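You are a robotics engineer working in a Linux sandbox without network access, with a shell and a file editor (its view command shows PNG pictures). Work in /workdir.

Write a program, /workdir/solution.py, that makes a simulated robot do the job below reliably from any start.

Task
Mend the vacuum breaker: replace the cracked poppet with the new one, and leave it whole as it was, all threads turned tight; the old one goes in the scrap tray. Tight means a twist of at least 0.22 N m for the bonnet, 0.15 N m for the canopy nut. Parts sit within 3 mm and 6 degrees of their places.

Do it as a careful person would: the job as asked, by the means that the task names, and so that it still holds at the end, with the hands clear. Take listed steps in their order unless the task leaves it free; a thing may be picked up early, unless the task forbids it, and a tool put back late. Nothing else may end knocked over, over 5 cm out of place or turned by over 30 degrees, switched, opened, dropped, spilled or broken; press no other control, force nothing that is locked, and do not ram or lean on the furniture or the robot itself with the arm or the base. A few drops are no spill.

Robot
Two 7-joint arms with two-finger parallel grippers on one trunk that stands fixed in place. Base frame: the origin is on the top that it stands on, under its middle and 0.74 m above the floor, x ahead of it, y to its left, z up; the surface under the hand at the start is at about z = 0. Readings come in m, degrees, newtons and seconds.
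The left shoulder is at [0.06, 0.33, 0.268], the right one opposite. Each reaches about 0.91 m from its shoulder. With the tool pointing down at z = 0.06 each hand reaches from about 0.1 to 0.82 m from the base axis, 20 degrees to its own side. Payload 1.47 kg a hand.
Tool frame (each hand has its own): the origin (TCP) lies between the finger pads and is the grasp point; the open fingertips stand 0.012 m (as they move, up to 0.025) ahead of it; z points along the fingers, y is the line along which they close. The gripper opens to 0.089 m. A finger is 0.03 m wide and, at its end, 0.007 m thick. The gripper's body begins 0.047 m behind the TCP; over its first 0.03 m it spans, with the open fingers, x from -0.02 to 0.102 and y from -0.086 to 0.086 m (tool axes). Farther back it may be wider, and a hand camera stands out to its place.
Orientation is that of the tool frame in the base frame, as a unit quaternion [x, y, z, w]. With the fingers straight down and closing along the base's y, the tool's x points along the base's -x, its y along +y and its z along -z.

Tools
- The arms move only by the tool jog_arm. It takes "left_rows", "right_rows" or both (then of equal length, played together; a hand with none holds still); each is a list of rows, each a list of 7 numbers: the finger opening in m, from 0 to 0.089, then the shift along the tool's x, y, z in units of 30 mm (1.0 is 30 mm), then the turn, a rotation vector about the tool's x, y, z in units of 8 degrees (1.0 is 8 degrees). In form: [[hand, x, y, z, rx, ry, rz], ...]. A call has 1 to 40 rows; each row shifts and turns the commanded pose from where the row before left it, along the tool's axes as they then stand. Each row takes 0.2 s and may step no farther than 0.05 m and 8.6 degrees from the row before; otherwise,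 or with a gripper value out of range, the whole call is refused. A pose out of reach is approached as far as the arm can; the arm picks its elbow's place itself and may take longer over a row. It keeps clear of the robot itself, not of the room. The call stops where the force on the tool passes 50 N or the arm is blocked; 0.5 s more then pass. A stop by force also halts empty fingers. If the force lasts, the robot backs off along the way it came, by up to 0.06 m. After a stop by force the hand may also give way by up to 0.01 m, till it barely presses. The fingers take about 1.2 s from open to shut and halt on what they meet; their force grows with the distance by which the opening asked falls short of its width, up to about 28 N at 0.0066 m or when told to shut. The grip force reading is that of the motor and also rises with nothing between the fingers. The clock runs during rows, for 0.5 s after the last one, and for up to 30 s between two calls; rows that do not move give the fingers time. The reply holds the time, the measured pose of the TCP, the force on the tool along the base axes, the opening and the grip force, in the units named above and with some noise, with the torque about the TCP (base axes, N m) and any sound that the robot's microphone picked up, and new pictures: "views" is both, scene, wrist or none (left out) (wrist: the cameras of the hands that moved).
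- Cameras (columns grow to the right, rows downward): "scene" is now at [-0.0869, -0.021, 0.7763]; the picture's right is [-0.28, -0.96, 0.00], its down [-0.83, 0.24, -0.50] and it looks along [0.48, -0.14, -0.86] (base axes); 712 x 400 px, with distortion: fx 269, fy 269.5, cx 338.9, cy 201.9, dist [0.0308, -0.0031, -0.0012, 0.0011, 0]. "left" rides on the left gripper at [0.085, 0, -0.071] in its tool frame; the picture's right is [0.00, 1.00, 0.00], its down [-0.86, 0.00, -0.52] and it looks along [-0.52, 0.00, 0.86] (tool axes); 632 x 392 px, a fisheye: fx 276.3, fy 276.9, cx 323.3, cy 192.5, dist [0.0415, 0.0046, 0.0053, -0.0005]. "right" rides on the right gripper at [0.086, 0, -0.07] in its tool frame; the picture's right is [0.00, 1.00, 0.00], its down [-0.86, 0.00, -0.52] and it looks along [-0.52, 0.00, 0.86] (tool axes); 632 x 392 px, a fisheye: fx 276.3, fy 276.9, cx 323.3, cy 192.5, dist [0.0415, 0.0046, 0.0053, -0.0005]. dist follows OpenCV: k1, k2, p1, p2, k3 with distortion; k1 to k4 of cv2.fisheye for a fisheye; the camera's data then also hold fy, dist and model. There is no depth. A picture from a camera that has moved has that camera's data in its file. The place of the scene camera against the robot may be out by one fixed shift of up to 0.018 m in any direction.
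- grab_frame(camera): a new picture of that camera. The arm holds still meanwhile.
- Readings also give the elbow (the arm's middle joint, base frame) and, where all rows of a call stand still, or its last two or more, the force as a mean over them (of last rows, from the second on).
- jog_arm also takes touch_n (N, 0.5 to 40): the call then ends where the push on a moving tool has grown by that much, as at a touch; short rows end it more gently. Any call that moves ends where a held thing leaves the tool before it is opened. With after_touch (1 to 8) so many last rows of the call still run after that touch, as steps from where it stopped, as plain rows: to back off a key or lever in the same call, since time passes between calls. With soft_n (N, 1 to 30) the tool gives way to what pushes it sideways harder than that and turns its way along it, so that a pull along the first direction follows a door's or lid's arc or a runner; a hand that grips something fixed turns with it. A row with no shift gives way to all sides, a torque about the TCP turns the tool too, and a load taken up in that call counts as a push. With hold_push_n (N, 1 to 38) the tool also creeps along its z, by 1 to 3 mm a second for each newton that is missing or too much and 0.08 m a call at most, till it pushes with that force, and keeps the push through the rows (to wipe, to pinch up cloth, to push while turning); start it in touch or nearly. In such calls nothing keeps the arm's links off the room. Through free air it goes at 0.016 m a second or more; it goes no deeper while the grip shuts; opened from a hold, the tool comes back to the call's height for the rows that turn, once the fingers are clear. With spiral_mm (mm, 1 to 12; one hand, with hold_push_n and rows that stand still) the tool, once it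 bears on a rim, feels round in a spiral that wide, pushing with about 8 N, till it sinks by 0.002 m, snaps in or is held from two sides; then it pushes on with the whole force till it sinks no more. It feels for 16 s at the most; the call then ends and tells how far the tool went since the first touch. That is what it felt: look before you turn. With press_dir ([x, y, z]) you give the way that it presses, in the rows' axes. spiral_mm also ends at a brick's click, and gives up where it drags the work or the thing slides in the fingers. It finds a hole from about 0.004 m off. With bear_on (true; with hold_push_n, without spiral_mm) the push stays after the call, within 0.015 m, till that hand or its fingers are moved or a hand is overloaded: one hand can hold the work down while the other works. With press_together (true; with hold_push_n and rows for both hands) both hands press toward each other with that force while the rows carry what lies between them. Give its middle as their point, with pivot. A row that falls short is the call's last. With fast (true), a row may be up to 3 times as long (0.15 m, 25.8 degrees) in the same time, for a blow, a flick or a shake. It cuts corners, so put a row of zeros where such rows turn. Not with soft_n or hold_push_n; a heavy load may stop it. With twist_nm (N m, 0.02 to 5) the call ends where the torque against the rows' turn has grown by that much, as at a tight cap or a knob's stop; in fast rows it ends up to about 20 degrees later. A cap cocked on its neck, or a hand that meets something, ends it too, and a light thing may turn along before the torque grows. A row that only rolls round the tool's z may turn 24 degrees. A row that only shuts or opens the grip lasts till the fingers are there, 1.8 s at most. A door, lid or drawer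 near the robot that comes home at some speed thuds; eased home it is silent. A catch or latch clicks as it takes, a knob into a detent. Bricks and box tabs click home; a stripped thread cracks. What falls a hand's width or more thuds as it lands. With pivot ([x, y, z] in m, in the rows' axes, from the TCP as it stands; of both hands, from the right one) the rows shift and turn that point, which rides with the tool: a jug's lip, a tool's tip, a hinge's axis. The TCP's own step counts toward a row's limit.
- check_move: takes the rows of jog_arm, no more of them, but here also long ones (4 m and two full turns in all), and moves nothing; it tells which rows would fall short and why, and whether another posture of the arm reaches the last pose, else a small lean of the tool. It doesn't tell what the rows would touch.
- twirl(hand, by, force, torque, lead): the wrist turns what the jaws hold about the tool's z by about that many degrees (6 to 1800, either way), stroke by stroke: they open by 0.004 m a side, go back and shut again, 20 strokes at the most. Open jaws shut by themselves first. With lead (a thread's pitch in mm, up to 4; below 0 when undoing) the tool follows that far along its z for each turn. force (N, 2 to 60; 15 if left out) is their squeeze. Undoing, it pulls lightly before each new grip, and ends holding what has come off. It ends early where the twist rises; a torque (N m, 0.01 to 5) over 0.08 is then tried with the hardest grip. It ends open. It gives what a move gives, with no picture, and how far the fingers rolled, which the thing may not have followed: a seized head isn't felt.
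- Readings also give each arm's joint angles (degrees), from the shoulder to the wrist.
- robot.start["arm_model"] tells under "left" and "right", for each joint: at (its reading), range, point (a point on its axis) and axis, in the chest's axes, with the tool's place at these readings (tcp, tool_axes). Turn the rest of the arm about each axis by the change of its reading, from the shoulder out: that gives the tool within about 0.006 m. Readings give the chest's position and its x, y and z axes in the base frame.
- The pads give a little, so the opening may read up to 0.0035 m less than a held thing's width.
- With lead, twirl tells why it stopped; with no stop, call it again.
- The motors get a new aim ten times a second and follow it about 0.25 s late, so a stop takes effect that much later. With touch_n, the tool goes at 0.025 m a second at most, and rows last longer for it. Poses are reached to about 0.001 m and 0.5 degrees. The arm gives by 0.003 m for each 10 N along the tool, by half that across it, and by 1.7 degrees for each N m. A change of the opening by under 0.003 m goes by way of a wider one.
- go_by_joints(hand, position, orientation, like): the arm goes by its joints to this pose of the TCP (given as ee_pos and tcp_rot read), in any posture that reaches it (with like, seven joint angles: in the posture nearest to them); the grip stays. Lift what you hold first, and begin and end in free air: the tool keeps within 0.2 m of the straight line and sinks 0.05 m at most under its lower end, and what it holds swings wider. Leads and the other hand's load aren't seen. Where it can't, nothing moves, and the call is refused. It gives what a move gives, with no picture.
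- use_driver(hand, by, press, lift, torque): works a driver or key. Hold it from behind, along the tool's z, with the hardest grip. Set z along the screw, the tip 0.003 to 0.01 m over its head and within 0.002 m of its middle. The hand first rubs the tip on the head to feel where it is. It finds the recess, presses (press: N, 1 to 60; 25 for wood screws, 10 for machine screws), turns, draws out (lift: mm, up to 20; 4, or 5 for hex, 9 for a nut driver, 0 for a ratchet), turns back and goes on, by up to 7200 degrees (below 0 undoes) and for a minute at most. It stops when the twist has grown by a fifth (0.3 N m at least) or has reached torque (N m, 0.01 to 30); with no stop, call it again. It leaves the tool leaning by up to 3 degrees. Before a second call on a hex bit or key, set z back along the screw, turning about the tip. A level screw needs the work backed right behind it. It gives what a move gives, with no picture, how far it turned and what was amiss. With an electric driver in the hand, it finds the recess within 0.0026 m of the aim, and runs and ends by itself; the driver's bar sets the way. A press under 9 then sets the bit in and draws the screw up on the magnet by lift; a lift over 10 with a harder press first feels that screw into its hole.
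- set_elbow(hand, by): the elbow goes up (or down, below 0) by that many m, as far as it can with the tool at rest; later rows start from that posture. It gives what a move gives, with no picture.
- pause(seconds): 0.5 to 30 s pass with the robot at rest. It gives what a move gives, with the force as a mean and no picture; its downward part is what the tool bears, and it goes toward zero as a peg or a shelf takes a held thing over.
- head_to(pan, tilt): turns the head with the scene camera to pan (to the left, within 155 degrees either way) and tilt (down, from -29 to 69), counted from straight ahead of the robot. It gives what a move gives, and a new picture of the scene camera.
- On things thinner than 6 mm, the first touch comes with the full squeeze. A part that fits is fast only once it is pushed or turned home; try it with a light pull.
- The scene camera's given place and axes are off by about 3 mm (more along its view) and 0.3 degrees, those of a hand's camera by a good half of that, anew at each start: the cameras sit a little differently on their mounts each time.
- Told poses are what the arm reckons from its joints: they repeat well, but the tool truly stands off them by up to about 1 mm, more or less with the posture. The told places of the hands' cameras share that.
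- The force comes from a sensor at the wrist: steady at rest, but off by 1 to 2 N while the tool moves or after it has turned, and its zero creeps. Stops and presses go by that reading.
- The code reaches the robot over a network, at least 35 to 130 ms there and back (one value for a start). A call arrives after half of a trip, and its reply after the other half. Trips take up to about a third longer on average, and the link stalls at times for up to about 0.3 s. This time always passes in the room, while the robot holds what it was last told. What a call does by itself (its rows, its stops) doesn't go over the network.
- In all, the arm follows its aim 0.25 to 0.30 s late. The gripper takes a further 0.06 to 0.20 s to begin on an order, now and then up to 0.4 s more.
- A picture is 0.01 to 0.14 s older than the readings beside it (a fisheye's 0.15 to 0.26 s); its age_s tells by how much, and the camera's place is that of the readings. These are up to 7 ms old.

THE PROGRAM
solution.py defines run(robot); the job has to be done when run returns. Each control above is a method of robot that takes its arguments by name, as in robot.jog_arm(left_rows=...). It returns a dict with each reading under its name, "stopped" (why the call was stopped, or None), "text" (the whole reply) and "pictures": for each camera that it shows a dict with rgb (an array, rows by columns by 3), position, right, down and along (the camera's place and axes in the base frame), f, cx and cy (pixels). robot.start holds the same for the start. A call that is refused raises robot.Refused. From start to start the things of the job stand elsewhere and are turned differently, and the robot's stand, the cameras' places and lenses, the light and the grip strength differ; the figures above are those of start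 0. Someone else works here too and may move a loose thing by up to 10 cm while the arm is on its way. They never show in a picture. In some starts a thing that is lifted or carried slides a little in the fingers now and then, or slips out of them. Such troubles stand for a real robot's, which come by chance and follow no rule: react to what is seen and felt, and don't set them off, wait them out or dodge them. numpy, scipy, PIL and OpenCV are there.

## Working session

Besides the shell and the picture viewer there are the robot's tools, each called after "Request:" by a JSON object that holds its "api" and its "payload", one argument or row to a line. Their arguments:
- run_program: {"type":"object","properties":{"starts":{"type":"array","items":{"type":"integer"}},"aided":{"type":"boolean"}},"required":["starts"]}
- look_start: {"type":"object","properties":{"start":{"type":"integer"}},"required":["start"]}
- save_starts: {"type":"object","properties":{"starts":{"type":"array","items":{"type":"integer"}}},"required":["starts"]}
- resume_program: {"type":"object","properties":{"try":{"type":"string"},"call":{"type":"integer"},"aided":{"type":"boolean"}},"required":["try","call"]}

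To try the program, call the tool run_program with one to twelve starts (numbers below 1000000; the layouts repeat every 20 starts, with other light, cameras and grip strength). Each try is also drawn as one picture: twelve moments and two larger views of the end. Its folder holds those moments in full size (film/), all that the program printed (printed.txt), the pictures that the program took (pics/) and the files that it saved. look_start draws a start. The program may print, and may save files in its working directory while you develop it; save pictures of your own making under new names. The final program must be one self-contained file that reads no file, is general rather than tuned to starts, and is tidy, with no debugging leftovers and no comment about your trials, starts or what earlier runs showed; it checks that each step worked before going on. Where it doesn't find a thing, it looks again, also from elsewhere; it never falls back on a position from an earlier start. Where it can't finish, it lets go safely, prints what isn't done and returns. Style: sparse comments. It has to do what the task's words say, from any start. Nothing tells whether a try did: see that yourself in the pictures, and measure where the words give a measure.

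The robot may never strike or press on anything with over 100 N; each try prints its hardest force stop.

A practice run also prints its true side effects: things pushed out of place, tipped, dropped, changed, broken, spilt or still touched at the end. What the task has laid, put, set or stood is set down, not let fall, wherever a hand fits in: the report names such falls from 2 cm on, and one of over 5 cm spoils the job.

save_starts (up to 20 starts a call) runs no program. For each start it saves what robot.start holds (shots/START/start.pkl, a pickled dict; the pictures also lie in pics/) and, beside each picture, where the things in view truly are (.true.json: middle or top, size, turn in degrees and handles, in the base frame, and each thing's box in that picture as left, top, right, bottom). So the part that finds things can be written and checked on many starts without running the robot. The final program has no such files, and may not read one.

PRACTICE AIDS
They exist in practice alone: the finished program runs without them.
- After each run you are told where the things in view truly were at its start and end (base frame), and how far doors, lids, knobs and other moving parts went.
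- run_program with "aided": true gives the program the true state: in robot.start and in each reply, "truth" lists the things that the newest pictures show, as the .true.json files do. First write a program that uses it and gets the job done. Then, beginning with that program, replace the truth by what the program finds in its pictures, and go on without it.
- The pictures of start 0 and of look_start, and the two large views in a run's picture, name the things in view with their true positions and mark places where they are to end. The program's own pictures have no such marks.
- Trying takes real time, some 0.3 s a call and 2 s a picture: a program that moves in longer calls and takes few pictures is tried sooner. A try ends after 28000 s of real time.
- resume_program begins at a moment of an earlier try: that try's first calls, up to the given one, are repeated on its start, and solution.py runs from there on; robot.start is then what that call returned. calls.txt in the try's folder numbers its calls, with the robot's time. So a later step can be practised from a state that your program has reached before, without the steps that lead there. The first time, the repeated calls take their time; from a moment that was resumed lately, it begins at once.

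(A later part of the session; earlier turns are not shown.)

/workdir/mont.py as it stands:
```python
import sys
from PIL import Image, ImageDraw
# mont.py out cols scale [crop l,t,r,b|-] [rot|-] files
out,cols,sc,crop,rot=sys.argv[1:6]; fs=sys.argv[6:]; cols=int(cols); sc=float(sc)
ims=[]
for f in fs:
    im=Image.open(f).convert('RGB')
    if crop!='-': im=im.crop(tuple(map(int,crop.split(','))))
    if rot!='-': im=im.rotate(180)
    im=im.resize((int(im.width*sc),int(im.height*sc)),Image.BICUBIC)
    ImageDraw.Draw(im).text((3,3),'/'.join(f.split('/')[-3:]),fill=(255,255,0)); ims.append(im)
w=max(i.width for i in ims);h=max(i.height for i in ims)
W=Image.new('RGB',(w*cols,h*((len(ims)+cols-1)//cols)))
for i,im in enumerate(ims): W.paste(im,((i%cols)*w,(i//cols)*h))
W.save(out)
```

Request:
{"api": "run_program", "payload": {
  "starts": [0,2,3,4,5,7,8,9,11,16,17,18],
  "aided": true
}}

```text
start 0: the program ran to its end; ended at 115 s after 82 calls; force stops 0; side effects: none; picture: runs/011_start0/film.png
truly, at the start (base frame, m): new poppet middle [0.144, -0.197, 0.029], turned 83.0 degrees; canopy middle [0.42, -0.173, 0.14], turned -90.0 degrees; canopy nut middle [0.42, -0.173, 0.167], turned -90.0 degrees; scrap top [0.307, -0.138, 0.004], turned 58.0 degrees; handle flange middle [0.265, -0.008, 0.019], turned -90.0 degrees; blue cartridge middle [0.345, -0.008, 0.025], turned -90.0 degrees; faucet handle middle [0.425, -0.008, 0.017], turned -90.0 degrees; bonnet nut middle [0.345, 0.067, 0.011], turned -90.0 degrees; scrap tray middle [0.307, -0.138, 0.014], turned 58.0 degrees; seat seal middle [0.265, 0.067, 0.005], turned -90.0 degrees; red button middle [0.425, 0.067, 0.008], turned -90.0 degrees; spout cap middle [0.5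, 0.062, 0.01], turned -90.0 degrees; swivel spout middle [0.285, 0.24, 0.053], turned 0.0 degrees
truly, at the end (base frame, m): new poppet middle [0.141, 0.061, 0.029], turned 95.0 degrees; canopy middle [0.42, -0.173, 0.14], turned -90.0 degrees; canopy nut middle [0.42, -0.173, 0.167], turned -90.0 degrees; scrap top [0.307, -0.138, 0.004], turned 58.0 degrees; scrap tray middle [0.307, -0.138, 0.014], turned 58.0 degrees; faucet handle middle [0.425, -0.008, 0.017], turned -90.0 degrees; leaflet middle [0.607, -0.33, 0.133], turned -84.0 degrees; blue cartridge middle [0.345, -0.008, 0.025], turned -90.0 degrees; handle flange middle [0.265, -0.008, 0.019], turned -90.0 degrees; red button middle [0.425, 0.067, 0.008], turned -90.0 degrees; bonnet nut middle [0.345, 0.067, 0.011], turned -90.0 degrees; spout cap middle [0.5, 0.062, 0.01], turned -90.0 degrees; seat seal middle [0.265, 0.067, 0.005], turned -90.0 degrees
park [21.6, -0.6, 8.1, 36.0, 0.3, 99.5, 119.9] None []
grip 42.4 [ 0.144  -0.1969  0.0703] rel [ 0.  -0.  41.3] tilt 0 [0.144, -0.197, 0.029] 0.0141 None []
carry2 51.8 [0.1399 0.0605 0.2499] rel [ 0.3  0.1 46.9] tilt 1 [0.14, 0.06, 0.203] 0.0136 None []
grip 69.2 [0.1399 0.0603 0.07  ] rel [ 0.5 -0.2 41. ] tilt 0 [0.14, 0.06, 0.029] 0.0136 None []
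grip 95.7 [ 0.1291 -0.1408  0.0699] rel [ 0.1  0.  40.9] tilt 1 [0.129, -0.141, 0.029] 0.0136 None []

start 2: the program ran to its end; ended at 111 s after 82 calls; force stops 0; side effects: none; picture: runs/011_start2/film.png
truly, at the start (base frame, m): new poppet middle [0.206, -0.2, 0.029], turned 27.0 degrees; canopy middle [0.37, -0.073, 0.14], turned -90.0 degrees; canopy nut middle [0.37, -0.073, 0.167], turned -90.0 degrees; scrap top [0.23, -0.023, 0.004], turned -90.0 degrees; faucet handle middle [0.375, 0.092, 0.017], turned -90.0 degrees; leaflet middle [0.572, -0.248, 0.133], turned -86.0 degrees; blue cartridge middle [0.295, 0.092, 0.025], turned -90.0 degrees; red button middle [0.375, 0.167, 0.008], turned -90.0 degrees; spout cap middle [0.45, 0.162, 0.01], turned -90.0 degrees; bonnet nut middle [0.295, 0.167, 0.011], turned -90.0 degrees; handle flange middle [0.215, 0.092, 0.019], turned -90.0 degrees; scrap tray middle [0.23, -0.023, 0.014], turned -90.0 degrees; seat seal middle [0.215, 0.167, 0.005], turned -90.0 degrees
truly, at the end (base frame, m): new poppet middle [0.14, 0.061, 0.029], turned 29.0 degrees; canopy middle [0.37, -0.073, 0.14], turned -90.0 degrees; canopy nut middle [0.37, -0.073, 0.167], turned -90.0 degrees; scrap top [0.23, -0.023, 0.004], turned -90.0 degrees; faucet handle middle [0.375, 0.092, 0.017], turned -90.0 degrees; scrap tray middle [0.23, -0.023, 0.014], turned -90.0 degrees; blue cartridge middle [0.295, 0.092, 0.025], turned -90.0 degrees; leaflet middle [0.572, -0.248, 0.133], turned -86.0 degrees; handle flange middle [0.215, 0.092, 0.019], turned -90.0 degrees; red button middle [0.375, 0.167, 0.008], turned -90.0 degrees; spout cap middle [0.45, 0.162, 0.01], turned -90.0 degrees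; bonnet nut middle [0.295, 0.167, 0.011], turned -90.0 degrees; seat seal middle [0.215, 0.167, 0.005], turned -90.0 degrees
park [21.6, 0.1, 8.5, 34.9, -0.1, 100.2, 120.0] None []
grip 41.1 [ 0.2056 -0.1998  0.0694] rel [ 0.4 -0.3 40.4] tilt 0 [0.206, -0.2, 0.029] 0.0136 None []
grip 67.2 [0.1395 0.0597 0.0702] rel [ 1.  -0.2 41.2] tilt 1 [0.14, 0.059, 0.029] 0.0136 None []
grip 92.5 [ 0.1295 -0.1402  0.0696] rel [-0.1  0.3 40.6] tilt 0 [0.129, -0.14, 0.029] 0.0136 None []

start 3: the program ran to its end; ended at 106 s after 82 calls; force stops 0; side effects: none; picture: runs/011_start3/film.png
truly, at the start (base frame, m): new poppet middle [0.203, -0.125, 0.029], turned -178.0 degrees; canopy middle [0.37, -0.073, 0.14], turned -90.0 degrees; bonnet middle [0.37, -0.073, 0.139], turned -90.0 degrees; canopy nut middle [0.37, -0.073, 0.167], turned -90.0 degrees; scrap top [0.255, -0.014, 0.004], turned 70.0 degrees; faucet handle middle [0.375, 0.092, 0.017], turned -90.0 degrees; blue cartridge middle [0.295, 0.092, 0.025], turned -90.0 degrees; red button middle [0.375, 0.167, 0.008], turned -90.0 degrees; spout cap middle [0.45, 0.162, 0.01], turned -90.0 degrees; leaflet middle [0.571, -0.172, 0.133], turned -98.0 degrees; bonnet nut middle [0.295, 0.167, 0.011], turned -90.0 degrees; scrap tray middle [0.255, -0.014, 0.014], turned 70.0 degrees; handle flange middle [0.215, 0.092, 0.019], turned -90.0 degrees; seat seal middle [0.215, 0.167, 0.005], turned -90.0 degrees; swivel spout middle [0.235, 0.34, 0.053], turned 0.0 degrees; leaflet middle [0.591, 0.367, 0.133], turned -90.0 degrees
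truly, at the end (base frame, m): new poppet middle [0.139, 0.06, 0.029], turned -175.0 degrees; canopy middle [0.37, -0.073, 0.14], turned -90.0 degrees; canopy nut middle [0.37, -0.073, 0.167], turned -90.0 degrees; scrap top [0.255, -0.014, 0.004], turned 70.0 degrees; leaflet middle [0.571, -0.172, 0.133], turned -98.0 degrees; scrap tray middle [0.255, -0.014, 0.014], turned 70.0 degrees; faucet handle middle [0.375, 0.092, 0.017], turned -90.0 degrees; blue cartridge middle [0.295, 0.092, 0.025], turned -90.0 degrees; handle flange middle [0.215, 0.092, 0.019], turned -90.0 degrees; red button middle [0.375, 0.167, 0.008], turned -90.0 degrees; spout cap middle [0.45, 0.162, 0.01], turned -90.0 degrees; bonnet nut middle [0.295, 0.167, 0.011], turned -90.0 degrees; seat seal middle [0.215, 0.167, 0.005], turned -90.0 degrees
park [19.6, -0.7, 10.1, 36.3, 0.5, 99.2, 119.9] None []
grip 39.9 [ 0.2024 -0.1253  0.0698] rel [ 0.7 -0.4 40.8] tilt 1 [0.203, -0.126, 0.029] 0.014 None []
grip 64.3 [0.14   0.0601 0.07  ] rel [ 1.1  0.4 41. ] tilt 0 [0.14, 0.059, 0.029] 0.0136 None []
carry2 72.9 [ 0.1296 -0.1395  0.249 ] rel [ 0.7 -0.2 45. ] tilt 0 [0.13, -0.14, 0.204] 0.0136 None []
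lower 74.4 [ 0.1294 -0.1397  0.0842] rel [ 0.4  0.7 47.2] tilt 0 [0.129, -0.14, 0.037] 0.0136 None []
grip 88.4 [ 0.1296 -0.1399  0.0694] rel [-0.2  0.6 40.4] tilt 0 [0.129, -0.14, 0.029] 0.0136 None []

start 4: the program ran to its end; ended at 33 s after 27 calls; force stops 0; side effects: none; picture: runs/011_start4/film.png
truly, at the start (base frame, m): new poppet middle [0.438, -0.078, 0.029], turned -21.0 degrees; canopy middle [0.37, -0.073, 0.14], turned -90.0 degrees; bonnet middle [0.37, -0.073, 0.139], turned -90.0 degrees; canopy nut middle [0.37, -0.073, 0.167], turned -90.0 degrees; scrap top [0.216, -0.042, 0.004], turned 151.0 degrees; faucet handle middle [0.375, 0.092, 0.017], turned -90.0 degrees; blue cartridge middle [0.295, 0.092, 0.025], turned -90.0 degrees; red button middle [0.375, 0.167, 0.008], turned -90.0 degrees; spout cap middle [0.45, 0.162, 0.01], turned -90.0 degrees; bonnet nut middle [0.295, 0.167, 0.011], turned -90.0 degrees; leaflet middle [0.591, -0.263, 0.133], turned -87.0 degrees; handle flange middle [0.215, 0.092, 0.019], turned -90.0 degrees; seat seal middle [0.215, 0.167, 0.005], turned -90.0 degrees; scrap tray middle [0.216, -0.042, 0.014], turned 151.0 degrees; swivel spout middle [0.235, 0.34, 0.053], turned 0.0 degrees
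truly, at the end (base frame, m): new poppet middle [0.438, -0.078, 0.029], turned -21.0 degrees; canopy middle [0.37, -0.073, 0.14], turned -90.0 degrees; bonnet middle [0.37, -0.073, 0.139], turned -90.0 degrees; canopy nut middle [0.37, -0.073, 0.167], turned -90.0 degrees; scrap top [0.216, -0.042, 0.004], turned 151.0 degrees; scrap tray middle [0.216, -0.042, 0.014], turned 151.0 degrees; handle flange middle [0.215, 0.092, 0.019], turned -90.0 degrees; blue cartridge middle [0.295, 0.092, 0.025], turned -90.0 degrees; faucet handle middle [0.375, 0.092, 0.017], turned -90.0 degrees; bonnet nut middle [0.295, 0.167, 0.011], turned -90.0 degrees; seat seal middle [0.215, 0.167, 0.005], turned -90.0 degrees; red button middle [0.375, 0.167, 0.008], turned -90.0 degrees; leaflet middle [0.591, -0.263, 0.133], turned -87.0 degrees; spout cap middle [0.45, 0.162, 0.01], turned -90.0 degrees
park [26.2, 1.0, 3.9, 33.3, -0.1, 101.0, -119.9] None []

start 5: the program ran to its end; ended at 104 s after 81 calls; force stops 0; side effects: none; picture: runs/011_start5/film.png
truly, at the start (base frame, m): new poppet middle [0.157, -0.196, 0.029], turned -112.0 degrees; canopy middle [0.32, -0.073, 0.14], turned -90.0 degrees; bonnet middle [0.32, -0.073, 0.139], turned -90.0 degrees; canopy nut middle [0.32, -0.073, 0.167], turned -90.0 degrees; scrap top [0.169, -0.069, 0.004], turned -179.0 degrees; leaflet middle [0.526, -0.227, 0.133], turned -91.0 degrees; faucet handle middle [0.325, 0.092, 0.017], turned -90.0 degrees; spout cap middle [0.4, 0.162, 0.01], turned -90.0 degrees; red button middle [0.325, 0.167, 0.008], turned -90.0 degrees; blue cartridge middle [0.245, 0.092, 0.025], turned -90.0 degrees
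truly, at the end (base frame, m): new poppet middle [0.106, -0.203, 0.029], turned -122.0 degrees; canopy middle [0.32, -0.073, 0.14], turned -90.0 degrees; bonnet middle [0.32, -0.073, 0.139], turned -90.0 degrees; canopy nut middle [0.32, -0.073, 0.167], turned -90.0 degrees; scrap top [0.169, -0.069, 0.004], turned -179.0 degrees; handle flange middle [0.165, 0.118, 0.019], turned -108.0 degrees; seat seal middle [0.165, 0.167, 0.005], turned -90.0 degrees; blue cartridge middle [0.245, 0.092, 0.025], turned -90.0 degrees; bonnet nut middle [0.245, 0.167, 0.011], turned -90.0 degrees; scrap tray middle [0.169, -0.069, 0.014], turned -179.0 degrees; faucet handle middle [0.325, 0.092, 0.017], turned -90.0 degrees; red button middle [0.325, 0.167, 0.008], turned -90.0 degrees; swivel spout middle [0.185, 0.34, 0.053], turned 0.0 degrees; spout cap middle [0.4, 0.162, 0.01], turned -90.0 degrees; spout rest middle [0.185, 0.377, 0.025], turned -90.0 degrees; spout bearing middle [0.2, 0.502, 0.005], turned -90.0 degrees
park [25.0, 0.2, 5.0, 34.6, 0.0, 100.2, 119.9] None []
grip 40.4 [ 0.1575 -0.195   0.0698] rel [ 0.9  0.7 40.8] tilt 0 [0.157, -0.196, 0.029] 0.0136 None []
lower 50.5 [0.1405 0.0601 0.085 ] rel [-6.  -0.2 35. ] tilt 24 [0.139, 0.066, 0.05] 0.014 None []
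grip 65.2 [0.1358 0.0798 0.0699] rel [-0.4 -0.2 40.9] tilt 0 [0.136, 0.08, 0.029] 0.014 None []
moved [ 0.129 -0.14   0.029] [ 0.106 -0.203  0.029] 86.6
grip 92.8 [ 0.1154 -0.1781  0.0699] rel [23.7 11.9 41. ] tilt 0 [0.106, -0.203, 0.029] 0.0 None []
lift 94.5 [ 0.115  -0.1783  0.1001] rel [23.4 11.5 71.2] tilt 0 [0.106, -0.203, 0.029] 0.0 None []
lift 95.4 [ 0.1154 -0.1776  0.1698] rel [ 23.9  11.9 140.9] tilt 0 [0.106, -0.203, 0.029] 0.0 None []
lift 96.4 [ 0.1146 -0.1777  0.2494] rel [ 23.7  11.1 220.5] tilt 0 [0.106, -0.203, 0.029] 0.0 None []
carry 98.4 [ 0.3261 -0.043   0.2501] rel [  8.3 271.  222.3] tilt 0 [0.106, -0.203, 0.029] 0.0 None []
carry2 101.2 [0.1438 0.0861 0.2494] rel [263.7 124.5 220.4] tilt 0 [0.106, -0.203, 0.029] 0.0 None []
lower 102.8 [0.144  0.0858 0.0849] rel [263.3 125.3  54.3] tilt 0 [0.106, -0.203, 0.029] 0.0 None []

start 7: the program ran to its end; ended at 119 s after 85 calls; force stops 1, the hardest at 56 N; side effects: none; picture: runs/011_start7/film.png
truly, at the start (base frame, m): new poppet middle [0.245, -0.295, 0.029], turned -170.0 degrees; canopy middle [0.42, -0.173, 0.14], turned -90.0 degrees; canopy nut middle [0.42, -0.173, 0.167], turned -90.0 degrees; scrap top [0.28, -0.123, 0.004], turned -90.0 degrees; faucet handle middle [0.425, -0.008, 0.017], turned -90.0 degrees; blue cartridge middle [0.345, -0.008, 0.025], turned -90.0 degrees; bonnet nut middle [0.345, 0.067, 0.011], turned -90.0 degrees; red button middle [0.425, 0.067, 0.008], turned -90.0 degrees; handle flange middle [0.265, -0.008, 0.019], turned -90.0 degrees; spout cap middle [0.5, 0.062, 0.01], turned -90.0 degrees; seat seal middle [0.265, 0.067, 0.005], turned -90.0 degrees; scrap tray middle [0.28, -0.123, 0.014], turned -90.0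 degrees; leaflet middle [0.638, -0.274, 0.133], turned -92.0 degrees; swivel spout middle [0.285, 0.24, 0.053], turned 0.0 degrees
truly, at the end (base frame, m): new poppet middle [0.127, 0.105, 0.029], turned -151.0 degrees; canopy middle [0.42, -0.173, 0.14], turned -90.0 degrees; canopy nut middle [0.42, -0.173, 0.167], turned -82.0 degrees; scrap top [0.28, -0.123, 0.004], turned -90.0 degrees; faucet handle middle [0.425, -0.008, 0.017], turned -90.0 degrees; scrap tray middle [0.28, -0.123, 0.014], turned -90.0 degrees; leaflet middle [0.638, -0.274, 0.133], turned -92.0 degrees; blue cartridge middle [0.345, -0.008, 0.025], turned -90.0 degrees; handle flange middle [0.265, -0.008, 0.019], turned -90.0 degrees; red button middle [0.425, 0.067, 0.008], turned -90.0 degrees; spout cap middle [0.5, 0.062, 0.01], turned -90.0 degrees; bonnet nut middle [0.345, 0.067, 0.011], turned -90.0 degrees; seat seal middle [0.265, 0.067, 0.005], turned -90.0 degrees
park [18.7, 0.0, 11.5, 35.0, -0.3, 100.1, 120.1] None []
grip 43.0 [ 0.2447 -0.2953  0.0711] rel [-0.1 -0.4 42.1] tilt 1 [0.245, -0.295, 0.029] 0.0141 None []
grip 70.0 [0.1407 0.06   0.07  ] rel [-0. -0. 41.] tilt 0 [0.141, 0.06, 0.029] 0.0141 None []
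moved [ 0.129 -0.141  0.029] [ 0.065 -0.093  0.029] 93.2
grip 99.1 [ 0.0647 -0.0923  0.0695] rel [ 0.7 -0.3 40.5] tilt 1 [0.065, -0.093, 0.029] 0.0141 None []
carry 105.3 [ 0.386  -0.1712  0.1819] rel [-14.9  -0.5  33.4] tilt 52 [0.377, -0.158, 0.149] 0.0141 stopped in row 10 (left hand): the force on the tool passed its limit at 56 N (the readings are from after the stop); the commanded pose is now the measured one []
carry2 108.6 [0.1411 0.0596 0.2511] rel [-15.8  -0.6  34.1] tilt 50 [0.137, 0.075, 0.217] 0.0141 None []
touch 113.2 [0.1402 0.0595 0.0684] rel [-15.9  -0.5  33.5] tilt 52 [0.136, 0.075, 0.035] 0.0136 stopped in row 8 (left hand): the force on the tool changed by as much as was asked; the commanded pose now lies on the row's line, as far along as the tool got []

start 8: the program ran to its end; ended at 53 s after 42 calls; force stops 0; side effects: none; picture: runs/011_start8/film.png
truly, at the start (base frame, m): new poppet middle [0.17, -0.28, 0.029], turned -40.0 degrees; canopy middle [0.37, -0.173, 0.14], turned -90.0 degrees; canopy nut middle [0.37, -0.173, 0.167], turned -90.0 degrees; scrap top [0.23, -0.123, 0.004], turned -90.0 degrees; blue cartridge middle [0.295, -0.008, 0.025], turned -90.0 degrees; faucet handle middle [0.375, -0.008, 0.017], turned -90.0 degrees; handle flange middle [0.215, -0.008, 0.019], turned -90.0 degrees; bonnet nut middle [0.295, 0.067, 0.011], turned -90.0 degrees; scrap tray middle [0.23, -0.123, 0.014], turned -90.0 degrees; red button middle [0.375, 0.067, 0.008], turned -90.0 degrees; seat seal middle [0.215, 0.067, 0.005], turned -90.0 degrees; spout cap middle [0.45, 0.062, 0.01], turned -90.0 degrees; swivel spout middle [0.235, 0.24, 0.053], turned 0.0 degrees
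truly, at the end (base frame, m): new poppet middle [0.172, -0.279, 0.029], turned -44.0 degrees; canopy middle [0.37, -0.173, 0.14], turned -90.0 degrees; bonnet middle [0.37, -0.173, 0.139], turned -90.0 degrees; canopy nut middle [0.37, -0.173, 0.167], turned -90.0 degrees; scrap top [0.23, -0.123, 0.004], turned -90.0 degrees; seat seal middle [0.215, 0.067, 0.005], turned -90.0 degrees; handle flange middle [0.215, -0.008, 0.019], turned -90.0 degrees; bonnet nut middle [0.295, 0.067, 0.011], turned -90.0 degrees; blue cartridge middle [0.295, -0.008, 0.025], turned -90.0 degrees; swivel spout middle [0.235, 0.24, 0.053], turned 0.0 degrees; spout rest middle [0.235, 0.277, 0.025], turned -90.0 degrees; scrap tray middle [0.23, -0.123, 0.014], turned -90.0 degrees; red button middle [0.375, 0.067, 0.008], turned -90.0 degrees; faucet handle middle [0.375, -0.008, 0.017], turned -90.0 degrees; spout cap middle [0.45, 0.062, 0.01], turned -90.0 degrees; spout bearing middle [0.25, 0.402, 0.005], turned -90.0 degrees
park [22.1, 0.4, 8.0, 34.3, -0.1, 100.3, 120.1] None []
grip 40.9 [ 0.1773 -0.2619  0.0699] rel [20.   7.5 37.9] tilt 9 [0.174, -0.283, 0.032] 0.0 None []
lift 42.8 [ 0.1764 -0.2619  0.1005] rel [15.9  7.8 71.5] tilt 0 [0.172, -0.279, 0.029] 0.0 None []
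lift 43.9 [ 0.1772 -0.2613  0.1704] rel [ 16.3   8.7 141.4] tilt 0 [0.172, -0.279, 0.029] 0.0 None []
lift 45.0 [ 0.1766 -0.2617  0.2501] rel [ 16.    8.  221.1] tilt 0 [0.172, -0.279, 0.029] 0.0 None []
carry 46.8 [ 0.3741 -0.1504  0.2497] rel [ -1.3 238.3 222. ] tilt 0 [0.172, -0.279, 0.029] 0.0 None []
carry2 50.2 [0.1391 0.0779 0.2496] rel [350.5  78.  219.6] tilt 0 [0.172, -0.279, 0.029] 0.0 None []
lower 51.8 [0.1395 0.0771 0.0857] rel [349.3  78.1  54.7] tilt 0 [0.172, -0.279, 0.029] 0.0 None []
pic 52.6 [0.1395 0.0772 0.0858] rel [348.9  79.   56.3] tilt 0 [0.172, -0.279, 0.029] 0.0 None []

start 9: the program ran to its end; ended at 33 s after 27 calls; force stops 0; side effects: none; picture: runs/011_start9/film.png
truly, at the start (base frame, m): new poppet middle [0.377, 0.017, 0.029], turned 30.0 degrees; canopy middle [0.37, -0.073, 0.14], turned -90.0 degrees; canopy nut middle [0.37, -0.073, 0.167], turned -90.0 degrees; scrap top [0.262, -0.021, 0.004], turned -125.0 degrees; faucet handle middle [0.375, 0.092, 0.017], turned -90.0 degrees; leaflet middle [0.569, -0.261, 0.133], turned -88.0 degrees; blue cartridge middle [0.295, 0.092, 0.025], turned -90.0 degrees; red button middle [0.375, 0.167, 0.008], turned -90.0 degrees
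truly, at the end (base frame, m): new poppet middle [0.377, 0.017, 0.029], turned 30.0 degrees; canopy middle [0.37, -0.073, 0.14], turned -90.0 degrees; bonnet middle [0.37, -0.073, 0.139], turned -90.0 degrees; canopy nut middle [0.37, -0.073, 0.167], turned -90.0 degrees; scrap top [0.262, -0.021, 0.004], turned -125.0 degrees; scrap tray middle [0.262, -0.021, 0.014], turned -125.0 degrees; handle flange middle [0.215, 0.092, 0.019], turned -90.0 degrees; blue cartridge middle [0.295, 0.092, 0.025], turned -90.0 degrees; faucet handle middle [0.375, 0.092, 0.017], turned -90.0 degrees; bonnet nut middle [0.295, 0.167, 0.011], turned -90.0 degrees; seat seal middle [0.215, 0.167, 0.005], turned -90.0 degrees; red button middle [0.375, 0.167, 0.008], turned -90.0 degrees; leaflet middle [0.569, -0.261, 0.133], turned -88.0 degrees; spout cap middle [0.45, 0.162, 0.01], turned -90.0 degrees
park [26.1, 0.7, 4.0, 33.7, 0.0, 100.7, -120.1] None []

start 11: the program ran to its end; ended at 77 s after 60 calls; force stops 0; side effects: none; picture: runs/011_start11/film.png
truly, at the start (base frame, m): new poppet middle [0.287, -0.21, 0.029], turned -85.0 degrees; canopy middle [0.37, -0.073, 0.14], turned -90.0 degrees; canopy nut middle [0.37, -0.073, 0.167], turned -90.0 degrees; scrap top [0.191, -0.06, 0.004], turned 125.0 degrees; blue cartridge middle [0.295, 0.092, 0.025], turned -90.0 degrees; faucet handle middle [0.375, 0.092, 0.017], turned -90.0 degrees; handle flange middle [0.215, 0.092, 0.019], turned -90.0 degrees; bonnet nut middle [0.295, 0.167, 0.011], turned -90.0 degrees; red button middle [0.375, 0.167, 0.008], turned -90.0 degrees; seat seal middle [0.215, 0.167, 0.005], turned -90.0 degrees; leaflet middle [0.564, -0.179, 0.133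], turned -100.0 degrees; scrap tray middle [0.191, -0.06, 0.014], turned 125.0 degrees; spout cap middle [0.45, 0.162, 0.01], turned -90.0 degrees
truly, at the end (base frame, m): new poppet middle [0.155, 0.11, 0.029], turned -91.0 degrees; canopy middle [0.37, -0.073, 0.14], turned -90.0 degrees; bonnet middle [0.37, -0.073, 0.139], turned -90.0 degrees; canopy nut middle [0.37, -0.073, 0.167], turned -90.0 degrees; scrap top [0.191, -0.06, 0.004], turned 125.0 degrees; scrap tray middle [0.191, -0.06, 0.014], turned 125.0 degrees; handle flange middle [0.215, 0.092, 0.019], turned -90.0 degrees; blue cartridge middle [0.295, 0.092, 0.025], turned -90.0 degrees; seat seal middle [0.215, 0.167, 0.005], turned -90.0 degrees; faucet handle middle [0.375, 0.092, 0.017], turned -90.0 degrees; bonnet nut middle [0.295, 0.167, 0.011], turned -90.0 degrees; red button middle [0.375, 0.167, 0.008], turned -90.0 degrees; leaflet middle [0.564, -0.179, 0.133], turned -100.0 degrees; spout cap middle [0.45, 0.162, 0.01], turned -90.0 degrees
park [22.2, -0.4, 7.7, 35.8, 0.2, 99.6, 120.1] None []
grip 40.4 [ 0.2872 -0.2097  0.0699] rel [ 0.2  0.2 40.9] tilt 0 [0.287, -0.21, 0.029] 0.014 None []
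grip 65.9 [0.1397 0.0608 0.07  ] rel [-42.8 -28.7  41. ] tilt 0 [0.155, 0.11, 0.029] 0.0 None []
lift 67.7 [0.1395 0.0612 0.1004] rel [-42.6 -28.6  71.3] tilt 0 [0.155, 0.11, 0.029] 0.0 None []
lift 68.7 [0.1399 0.061  0.1705] rel [-43.1 -28.1 141.4] tilt 0 [0.155, 0.11, 0.029] 0.0 None []
lift 69.7 [0.1399 0.0612 0.2501] rel [-42.9 -28.1 221.1] tilt 0 [0.155, 0.11, 0.029] 0.0 None []
carry 71.8 [ 0.3693 -0.0734  0.2498] rel [-276.    59.2  220.5] tilt 0 [0.155, 0.11, 0.029] 0.0 None []
carry2 74.8 [ 0.1291 -0.1391  0.2503] rel [-242.   -61.5  222.1] tilt 0 [0.155, 0.11, 0.029] 0.0 None []
lower 76.4 [ 0.1296 -0.14    0.0852] rel [-243.8  -61.2   55.8] tilt 0 [0.155, 0.11, 0.029] 0.0 None []

start 16: the program ran to its end; ended at 114 s after 82 calls; force stops 0; side effects: none; picture: runs/011_start16/film.png
truly, at the start (base frame, m): new poppet middle [0.128, -0.204, 0.029], turned -99.0 degrees; canopy middle [0.37, -0.073, 0.14], turned -90.0 degrees; bonnet middle [0.37, -0.073, 0.139], turned -90.0 degrees; canopy nut middle [0.37, -0.073, 0.167], turned -90.0 degrees; scrap top [0.23, -0.023, 0.004], turned -90.0 degrees; leaflet middle [0.563, -0.132, 0.133], turned -86.0 degrees; scrap tray middle [0.23, -0.023, 0.014], turned -90.0 degrees; faucet handle middle [0.375, 0.092, 0.017], turned -90.0 degrees; spout cap middle [0.45, 0.162, 0.01], turned -90.0 degrees
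truly, at the end (base frame, m): new poppet middle [0.141, 0.06, 0.029], turned -85.0 degrees; canopy middle [0.37, -0.073, 0.14], turned -90.0 degrees; canopy nut middle [0.37, -0.073, 0.167], turned -90.0 degrees; scrap top [0.23, -0.023, 0.004], turned -90.0 degrees; leaflet middle [0.563, -0.132, 0.133], turned -86.0 degrees; faucet handle middle [0.375, 0.092, 0.017], turned -90.0 degrees; scrap tray middle [0.23, -0.023, 0.014], turned -90.0 degrees; blue cartridge middle [0.295, 0.092, 0.025], turned -90.0 degrees; handle flange middle [0.215, 0.092, 0.019], turned -90.0 degrees; red button middle [0.375, 0.167, 0.008], turned -90.0 degrees; spout cap middle [0.45, 0.162, 0.01], turned -90.0 degrees; bonnet nut middle [0.295, 0.167, 0.011], turned -90.0 degrees; seat seal middle [0.215, 0.167, 0.005], turned -90.0 degrees
park [25.6, -0.4, 4.4, 35.6, 0.0, 99.8, -119.8] None []
grip 40.8 [ 0.135  -0.1977  0.0704] rel [ 5.4 -0.3 39.4] tilt 1 [0.136, -0.203, 0.031] 0.0141 None []
grip 68.0 [0.1434 0.0605 0.0703] rel [-0.2 -0.7 41.3] tilt 1 [0.144, 0.061, 0.029] 0.0141 None []
lift 71.7 [0.1437 0.0604 0.2502] rel [-0.3 -0.4 43.2] tilt 0 [0.144, 0.061, 0.207] 0.0134 None []
grip 94.7 [ 0.1296 -0.1388  0.0698] rel [ 0.3 -0.1 39.8] tilt 1 [0.13, -0.139, 0.03] 0.0141 None []
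carry2 104.9 [0.1402 0.0589 0.2509] rel [ 0.2 -0.5 43.9] tilt 0 [0.141, 0.059, 0.207] 0.0134 None []

start 17: the program ran to its end; ended at 110 s after 82 calls; force stops 0; side effects: none; picture: runs/011_start17/film.png
truly, at the start (base frame, m): new poppet middle [0.254, -0.185, 0.029], turned -119.0 degrees; canopy middle [0.37, -0.073, 0.14], turned -90.0 degrees; canopy nut middle [0.37, -0.073, 0.167], turned -90.0 degrees; scrap top [0.227, -0.042, 0.004], turned 100.0 degrees; faucet handle middle [0.375, 0.092, 0.017], turned -90.0 degrees; blue cartridge middle [0.295, 0.092, 0.025], turned -90.0 degrees; handle flange middle [0.215, 0.092, 0.019], turned -90.0 degrees; scrap tray middle [0.227, -0.042, 0.014], turned 100.0 degrees; bonnet nut middle [0.295, 0.167, 0.011], turned -90.0 degrees; red button middle [0.375, 0.167, 0.008], turned -90.0 degrees; seat seal middle [0.215, 0.167, 0.005], turned -90.0 degrees; spout cap middle [0.45, 0.162, 0.01], turned -90.0 degrees; leaflet middle [0.532, -0.239, 0.133], turned -89.0 degrees
truly, at the end (base frame, m): new poppet middle [0.14, 0.06, 0.029], turned -123.0 degrees; canopy middle [0.37, -0.073, 0.14], turned -90.0 degrees; canopy nut middle [0.37, -0.073, 0.167], turned -90.0 degrees; scrap top [0.227, -0.042, 0.004], turned 100.0 degrees; leaflet middle [0.532, -0.239, 0.133], turned -89.0 degrees; scrap tray middle [0.227, -0.042, 0.014], turned 100.0 degrees; faucet handle middle [0.375, 0.092, 0.017], turned -90.0 degrees; blue cartridge middle [0.295, 0.092, 0.025], turned -90.0 degrees; handle flange middle [0.215, 0.092, 0.019], turned -90.0 degrees; red button middle [0.375, 0.167, 0.008], turned -90.0 degrees; spout cap middle [0.45, 0.162, 0.01], turned -90.0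 degrees; bonnet nut middle [0.295, 0.167, 0.011], turned -90.0 degrees; seat seal middle [0.215, 0.167, 0.005], turned -90.0 degrees
park [25.8, -0.1, 4.2, 35.2, -0.1, 100.0, -120.2] None []
grip 40.0 [ 0.2546 -0.1844  0.0699] rel [ 0.5  0.8 39.9] tilt 2 [0.254, -0.185, 0.03] 0.0139 None []
grip 65.7 [0.139  0.0599 0.0704] rel [-0.1 -0.3 41.4] tilt 0 [0.139, 0.06, 0.029] 0.0139 None []
grip 91.4 [ 0.1298 -0.14    0.0697] rel [ 1.2  0.  40.7] tilt 0 [0.13, -0.141, 0.029] 0.0139 None []

start 18: the program ran to its end; ended at 54 s after 42 calls; force stops 0; side effects: none; picture: runs/011_start18/film.png
truly, at the start (base frame, m): new poppet middle [0.418, -0.259, 0.029], turned -91.0 degrees; canopy middle [0.42, -0.073, 0.14], turned -90.0 degrees; bonnet middle [0.42, -0.073, 0.139], turned -90.0 degrees; canopy nut middle [0.42, -0.073, 0.167], turned -90.0 degrees; scrap top [0.28, -0.023, 0.004], turned -90.0 degrees; faucet handle middle [0.425, 0.092, 0.017], turned -90.0 degrees; blue cartridge middle [0.345, 0.092, 0.025], turned -90.0 degrees; handle flange middle [0.265, 0.092, 0.019], turned -90.0 degrees; scrap tray middle [0.28, -0.023, 0.014], turned -90.0 degrees; bonnet nut middle [0.345, 0.167, 0.011], turned -90.0 degrees; red button middle [0.425, 0.167, 0.008], turned -90.0 degrees; spout cap middle [0.5, 0.162, 0.01], turned -90.0 degrees; seat seal middle [0.265, 0.167, 0.005], turned -90.0 degrees; leaflet middle [0.612, -0.176, 0.133], turned -96.0 degrees; swivel spout middle [0.285, 0.34, 0.053], turned 0.0 degrees
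truly, at the end (base frame, m): new poppet middle [0.414, -0.26, 0.029], turned -86.0 degrees; canopy middle [0.42, -0.073, 0.14], turned -90.0 degrees; bonnet middle [0.42, -0.073, 0.139], turned -90.0 degrees; canopy nut middle [0.42, -0.073, 0.167], turned -90.0 degrees; scrap top [0.28, -0.023, 0.004], turned -90.0 degrees; handle flange middle [0.265, 0.092, 0.019], turned -90.0 degrees; seat seal middle [0.265, 0.167, 0.005], turned -90.0 degrees; scrap tray middle [0.28, -0.023, 0.014], turned -90.0 degrees; blue cartridge middle [0.345, 0.092, 0.025], turned -90.0 degrees; bonnet nut middle [0.345, 0.167, 0.011], turned -90.0 degrees; faucet handle middle [0.425, 0.092, 0.017], turned -90.0 degrees; swivel spout middle [0.285, 0.34, 0.053], turned 0.0 degrees; red button middle [0.425, 0.167, 0.008], turned -90.0 degrees; spout rest middle [0.285, 0.377, 0.025], turned -90.0 degrees; spout cap middle [0.5, 0.162, 0.01], turned -90.0 degrees
park [27.5, 0.5, 2.3, 34.1, 0.3, 100.4, -120.2] None []
grip 40.6 [ 0.4047 -0.2467  0.07  ] rel [20.1  0.  39. ] tilt 7 [0.415, -0.264, 0.031] 0.0 None []
lift 42.4 [ 0.404  -0.2467  0.1003] rel [16.3 -1.9 71.3] tilt 0 [0.414, -0.26, 0.029] 0.0 None []
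lift 43.5 [ 0.4044 -0.2459  0.1702] rel [ 16.6  -1.2 141.2] tilt 0 [0.414, -0.26, 0.029] 0.0 None []
lift 44.7 [ 0.4045 -0.2466  0.2499] rel [ 15.8  -1.5 220.9] tilt 0 [0.414, -0.26, 0.029] 0.0 None []
carry 47.0 [ 0.4085 -0.0613  0.2504] rel [152.7 127.  221.6] tilt 0 [0.414, -0.26, 0.029] 0.0 None []
carry2 51.7 [0.13   0.076  0.2492] rel [ 400.4 -180.3  221.9] tilt 0 [0.414, -0.26, 0.029] 0.0 None []
lower 53.3 [0.1303 0.0752 0.0848] rel [ 400.1 -180.7   56.7] tilt 0 [0.414, -0.26, 0.029] 0.0 None []
pic 54.1 [0.1303 0.0752 0.0849] rel [ 399.9 -180.6   58.7] tilt 0 [0.414, -0.26, 0.029] 0.0 None []
```

```bash
ls /workdir/runs; df -h /workdir
```

```text
002_start1
003_start1
004_start1
005_start1
006_start1
007_start1
008_start1
009_start1
010_start1
011_start0
011_start11
011_start16
011_start17
011_start18
011_start2
011_start3
011_start4
011_start5
011_start7
011_start8
011_start9
Filesystem      Size  Used Avail Use% Mounted on
/dev/vda        252G  1.8G   80G   3% /
```

```bash
cd /workdir; R=runs/011_start; python3 mont.py m.png 4 0.75 - r ${R}0/cal0.png ${R}2/cal1.png ${R}3/cal2.png ${R}4/cal2.png ${R}5/cal3.png ${R}7/cal4.png ${R}8/cal5.png ${R}9/cal6.png ${R}11/sur0.png ${R}16/sur1.png ${R}17/sur0.png ${R}18/sur1.png ${R}5/hover00.png ${R}7/hover21.png ${R}16/held0.png ${R}8/hover00.png
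```

```text
(no output)
```

View /workdir/m.png

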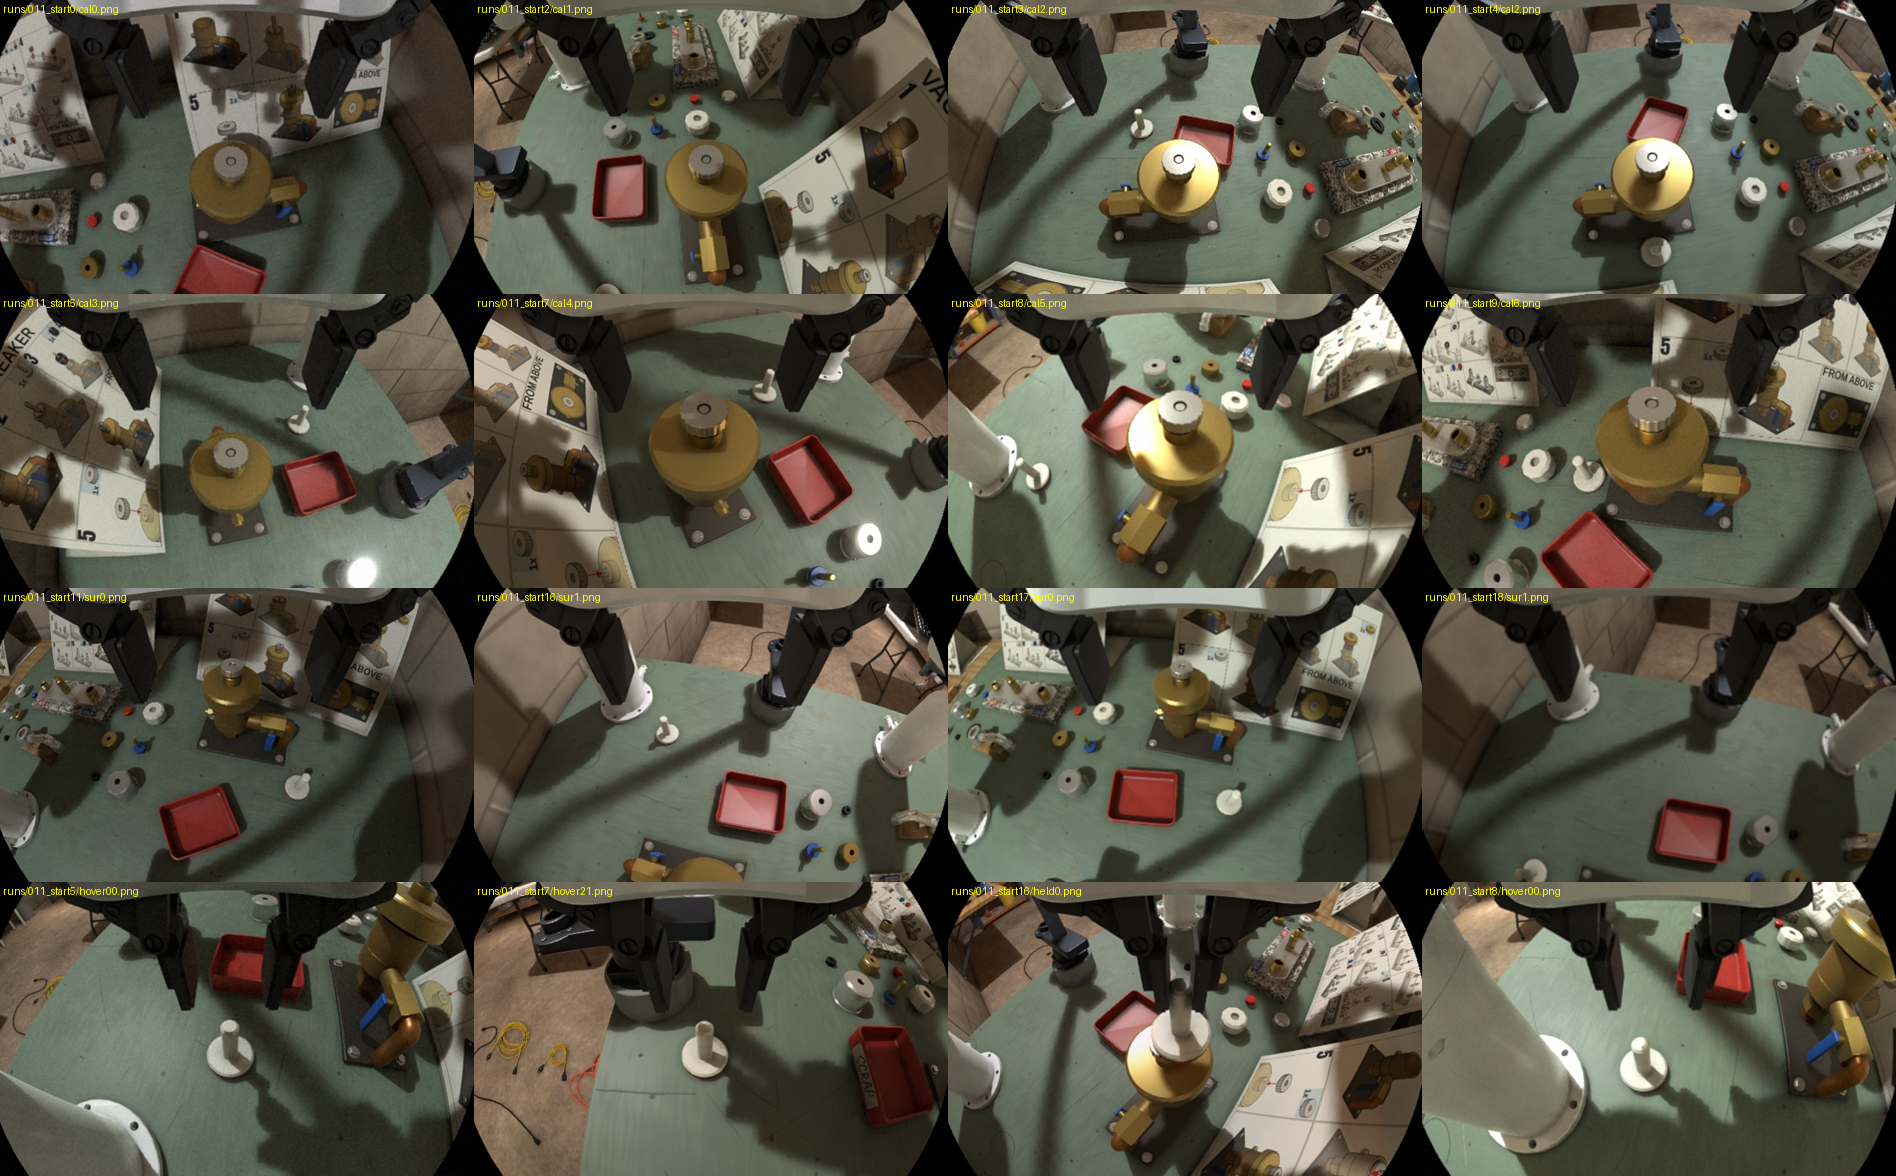

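```bash
cd /workdir; cat > dev.py <<'E'
import pickle,numpy as np,cv2
from PIL import Image
np.set_printoptions(precision=4,suppress=True,linewidth=170)
def load(f):
    d=pickle.load(open(f+'.pkl','rb'))
    if 'rgb' not in d['pic']: d['pic']['rgb']=np.array(Image.open(f+'.png').convert('RGB'))
    return d
def truth(d,name):
    for t in d['truth'] or []:
        if t['name']==name: return t
def grid(ims,cols,out='m.png',sc=1):
    h=max(i.shape[0] for i in ims); w=max(i.shape[1] for i in ims)
    W=np.zeros((h*((len(ims)+cols-1)//cols),w*cols,3),np.uint8)
    for k,i in enumerate(ims):
        if i.ndim==2: i=np.dstack([i]*3)
        W[k//cols*h:k//cols*h+i.shape[0],k%cols*w:k%cols*w+i.shape[1]]=i
    if sc!=1: W=cv2.resize(W,None,fx=sc,fy=sc,interpolation=cv2.INTER_AREA)
    Image.fromarray(W).save(out)
E
python3 - <<'E'
from dev import *
R='runs/011_start'
fs='0/cal0 2/cal1 5/cal3 7/cal4 9/cal6 11/sur0 16/sur1 17/sur0 18/sur1 7/hover21 8/hover00 0/head'.split()
ims=[]
for f in fs:
    a=load(R+f)['pic']['rgb'][:392,:632]
    L=np.log(cv2.GaussianBlur(a.astype(np.float32),(0,0),1.2)+4)
    v=L[...,1]-0.6*L[...,0]-0.4*L[...,2]; w=L[...,0]-L[...,2]
    im=np.dstack([np.clip(w*200,0,255),np.clip(v*1200+40,0,255),np.clip(v*1200+40,0,255)]).astype(np.uint8)
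    ims.append(im[::-1,::-1])
grid(ims,4,sc=0.75)
E
```

```text
(no output)
```

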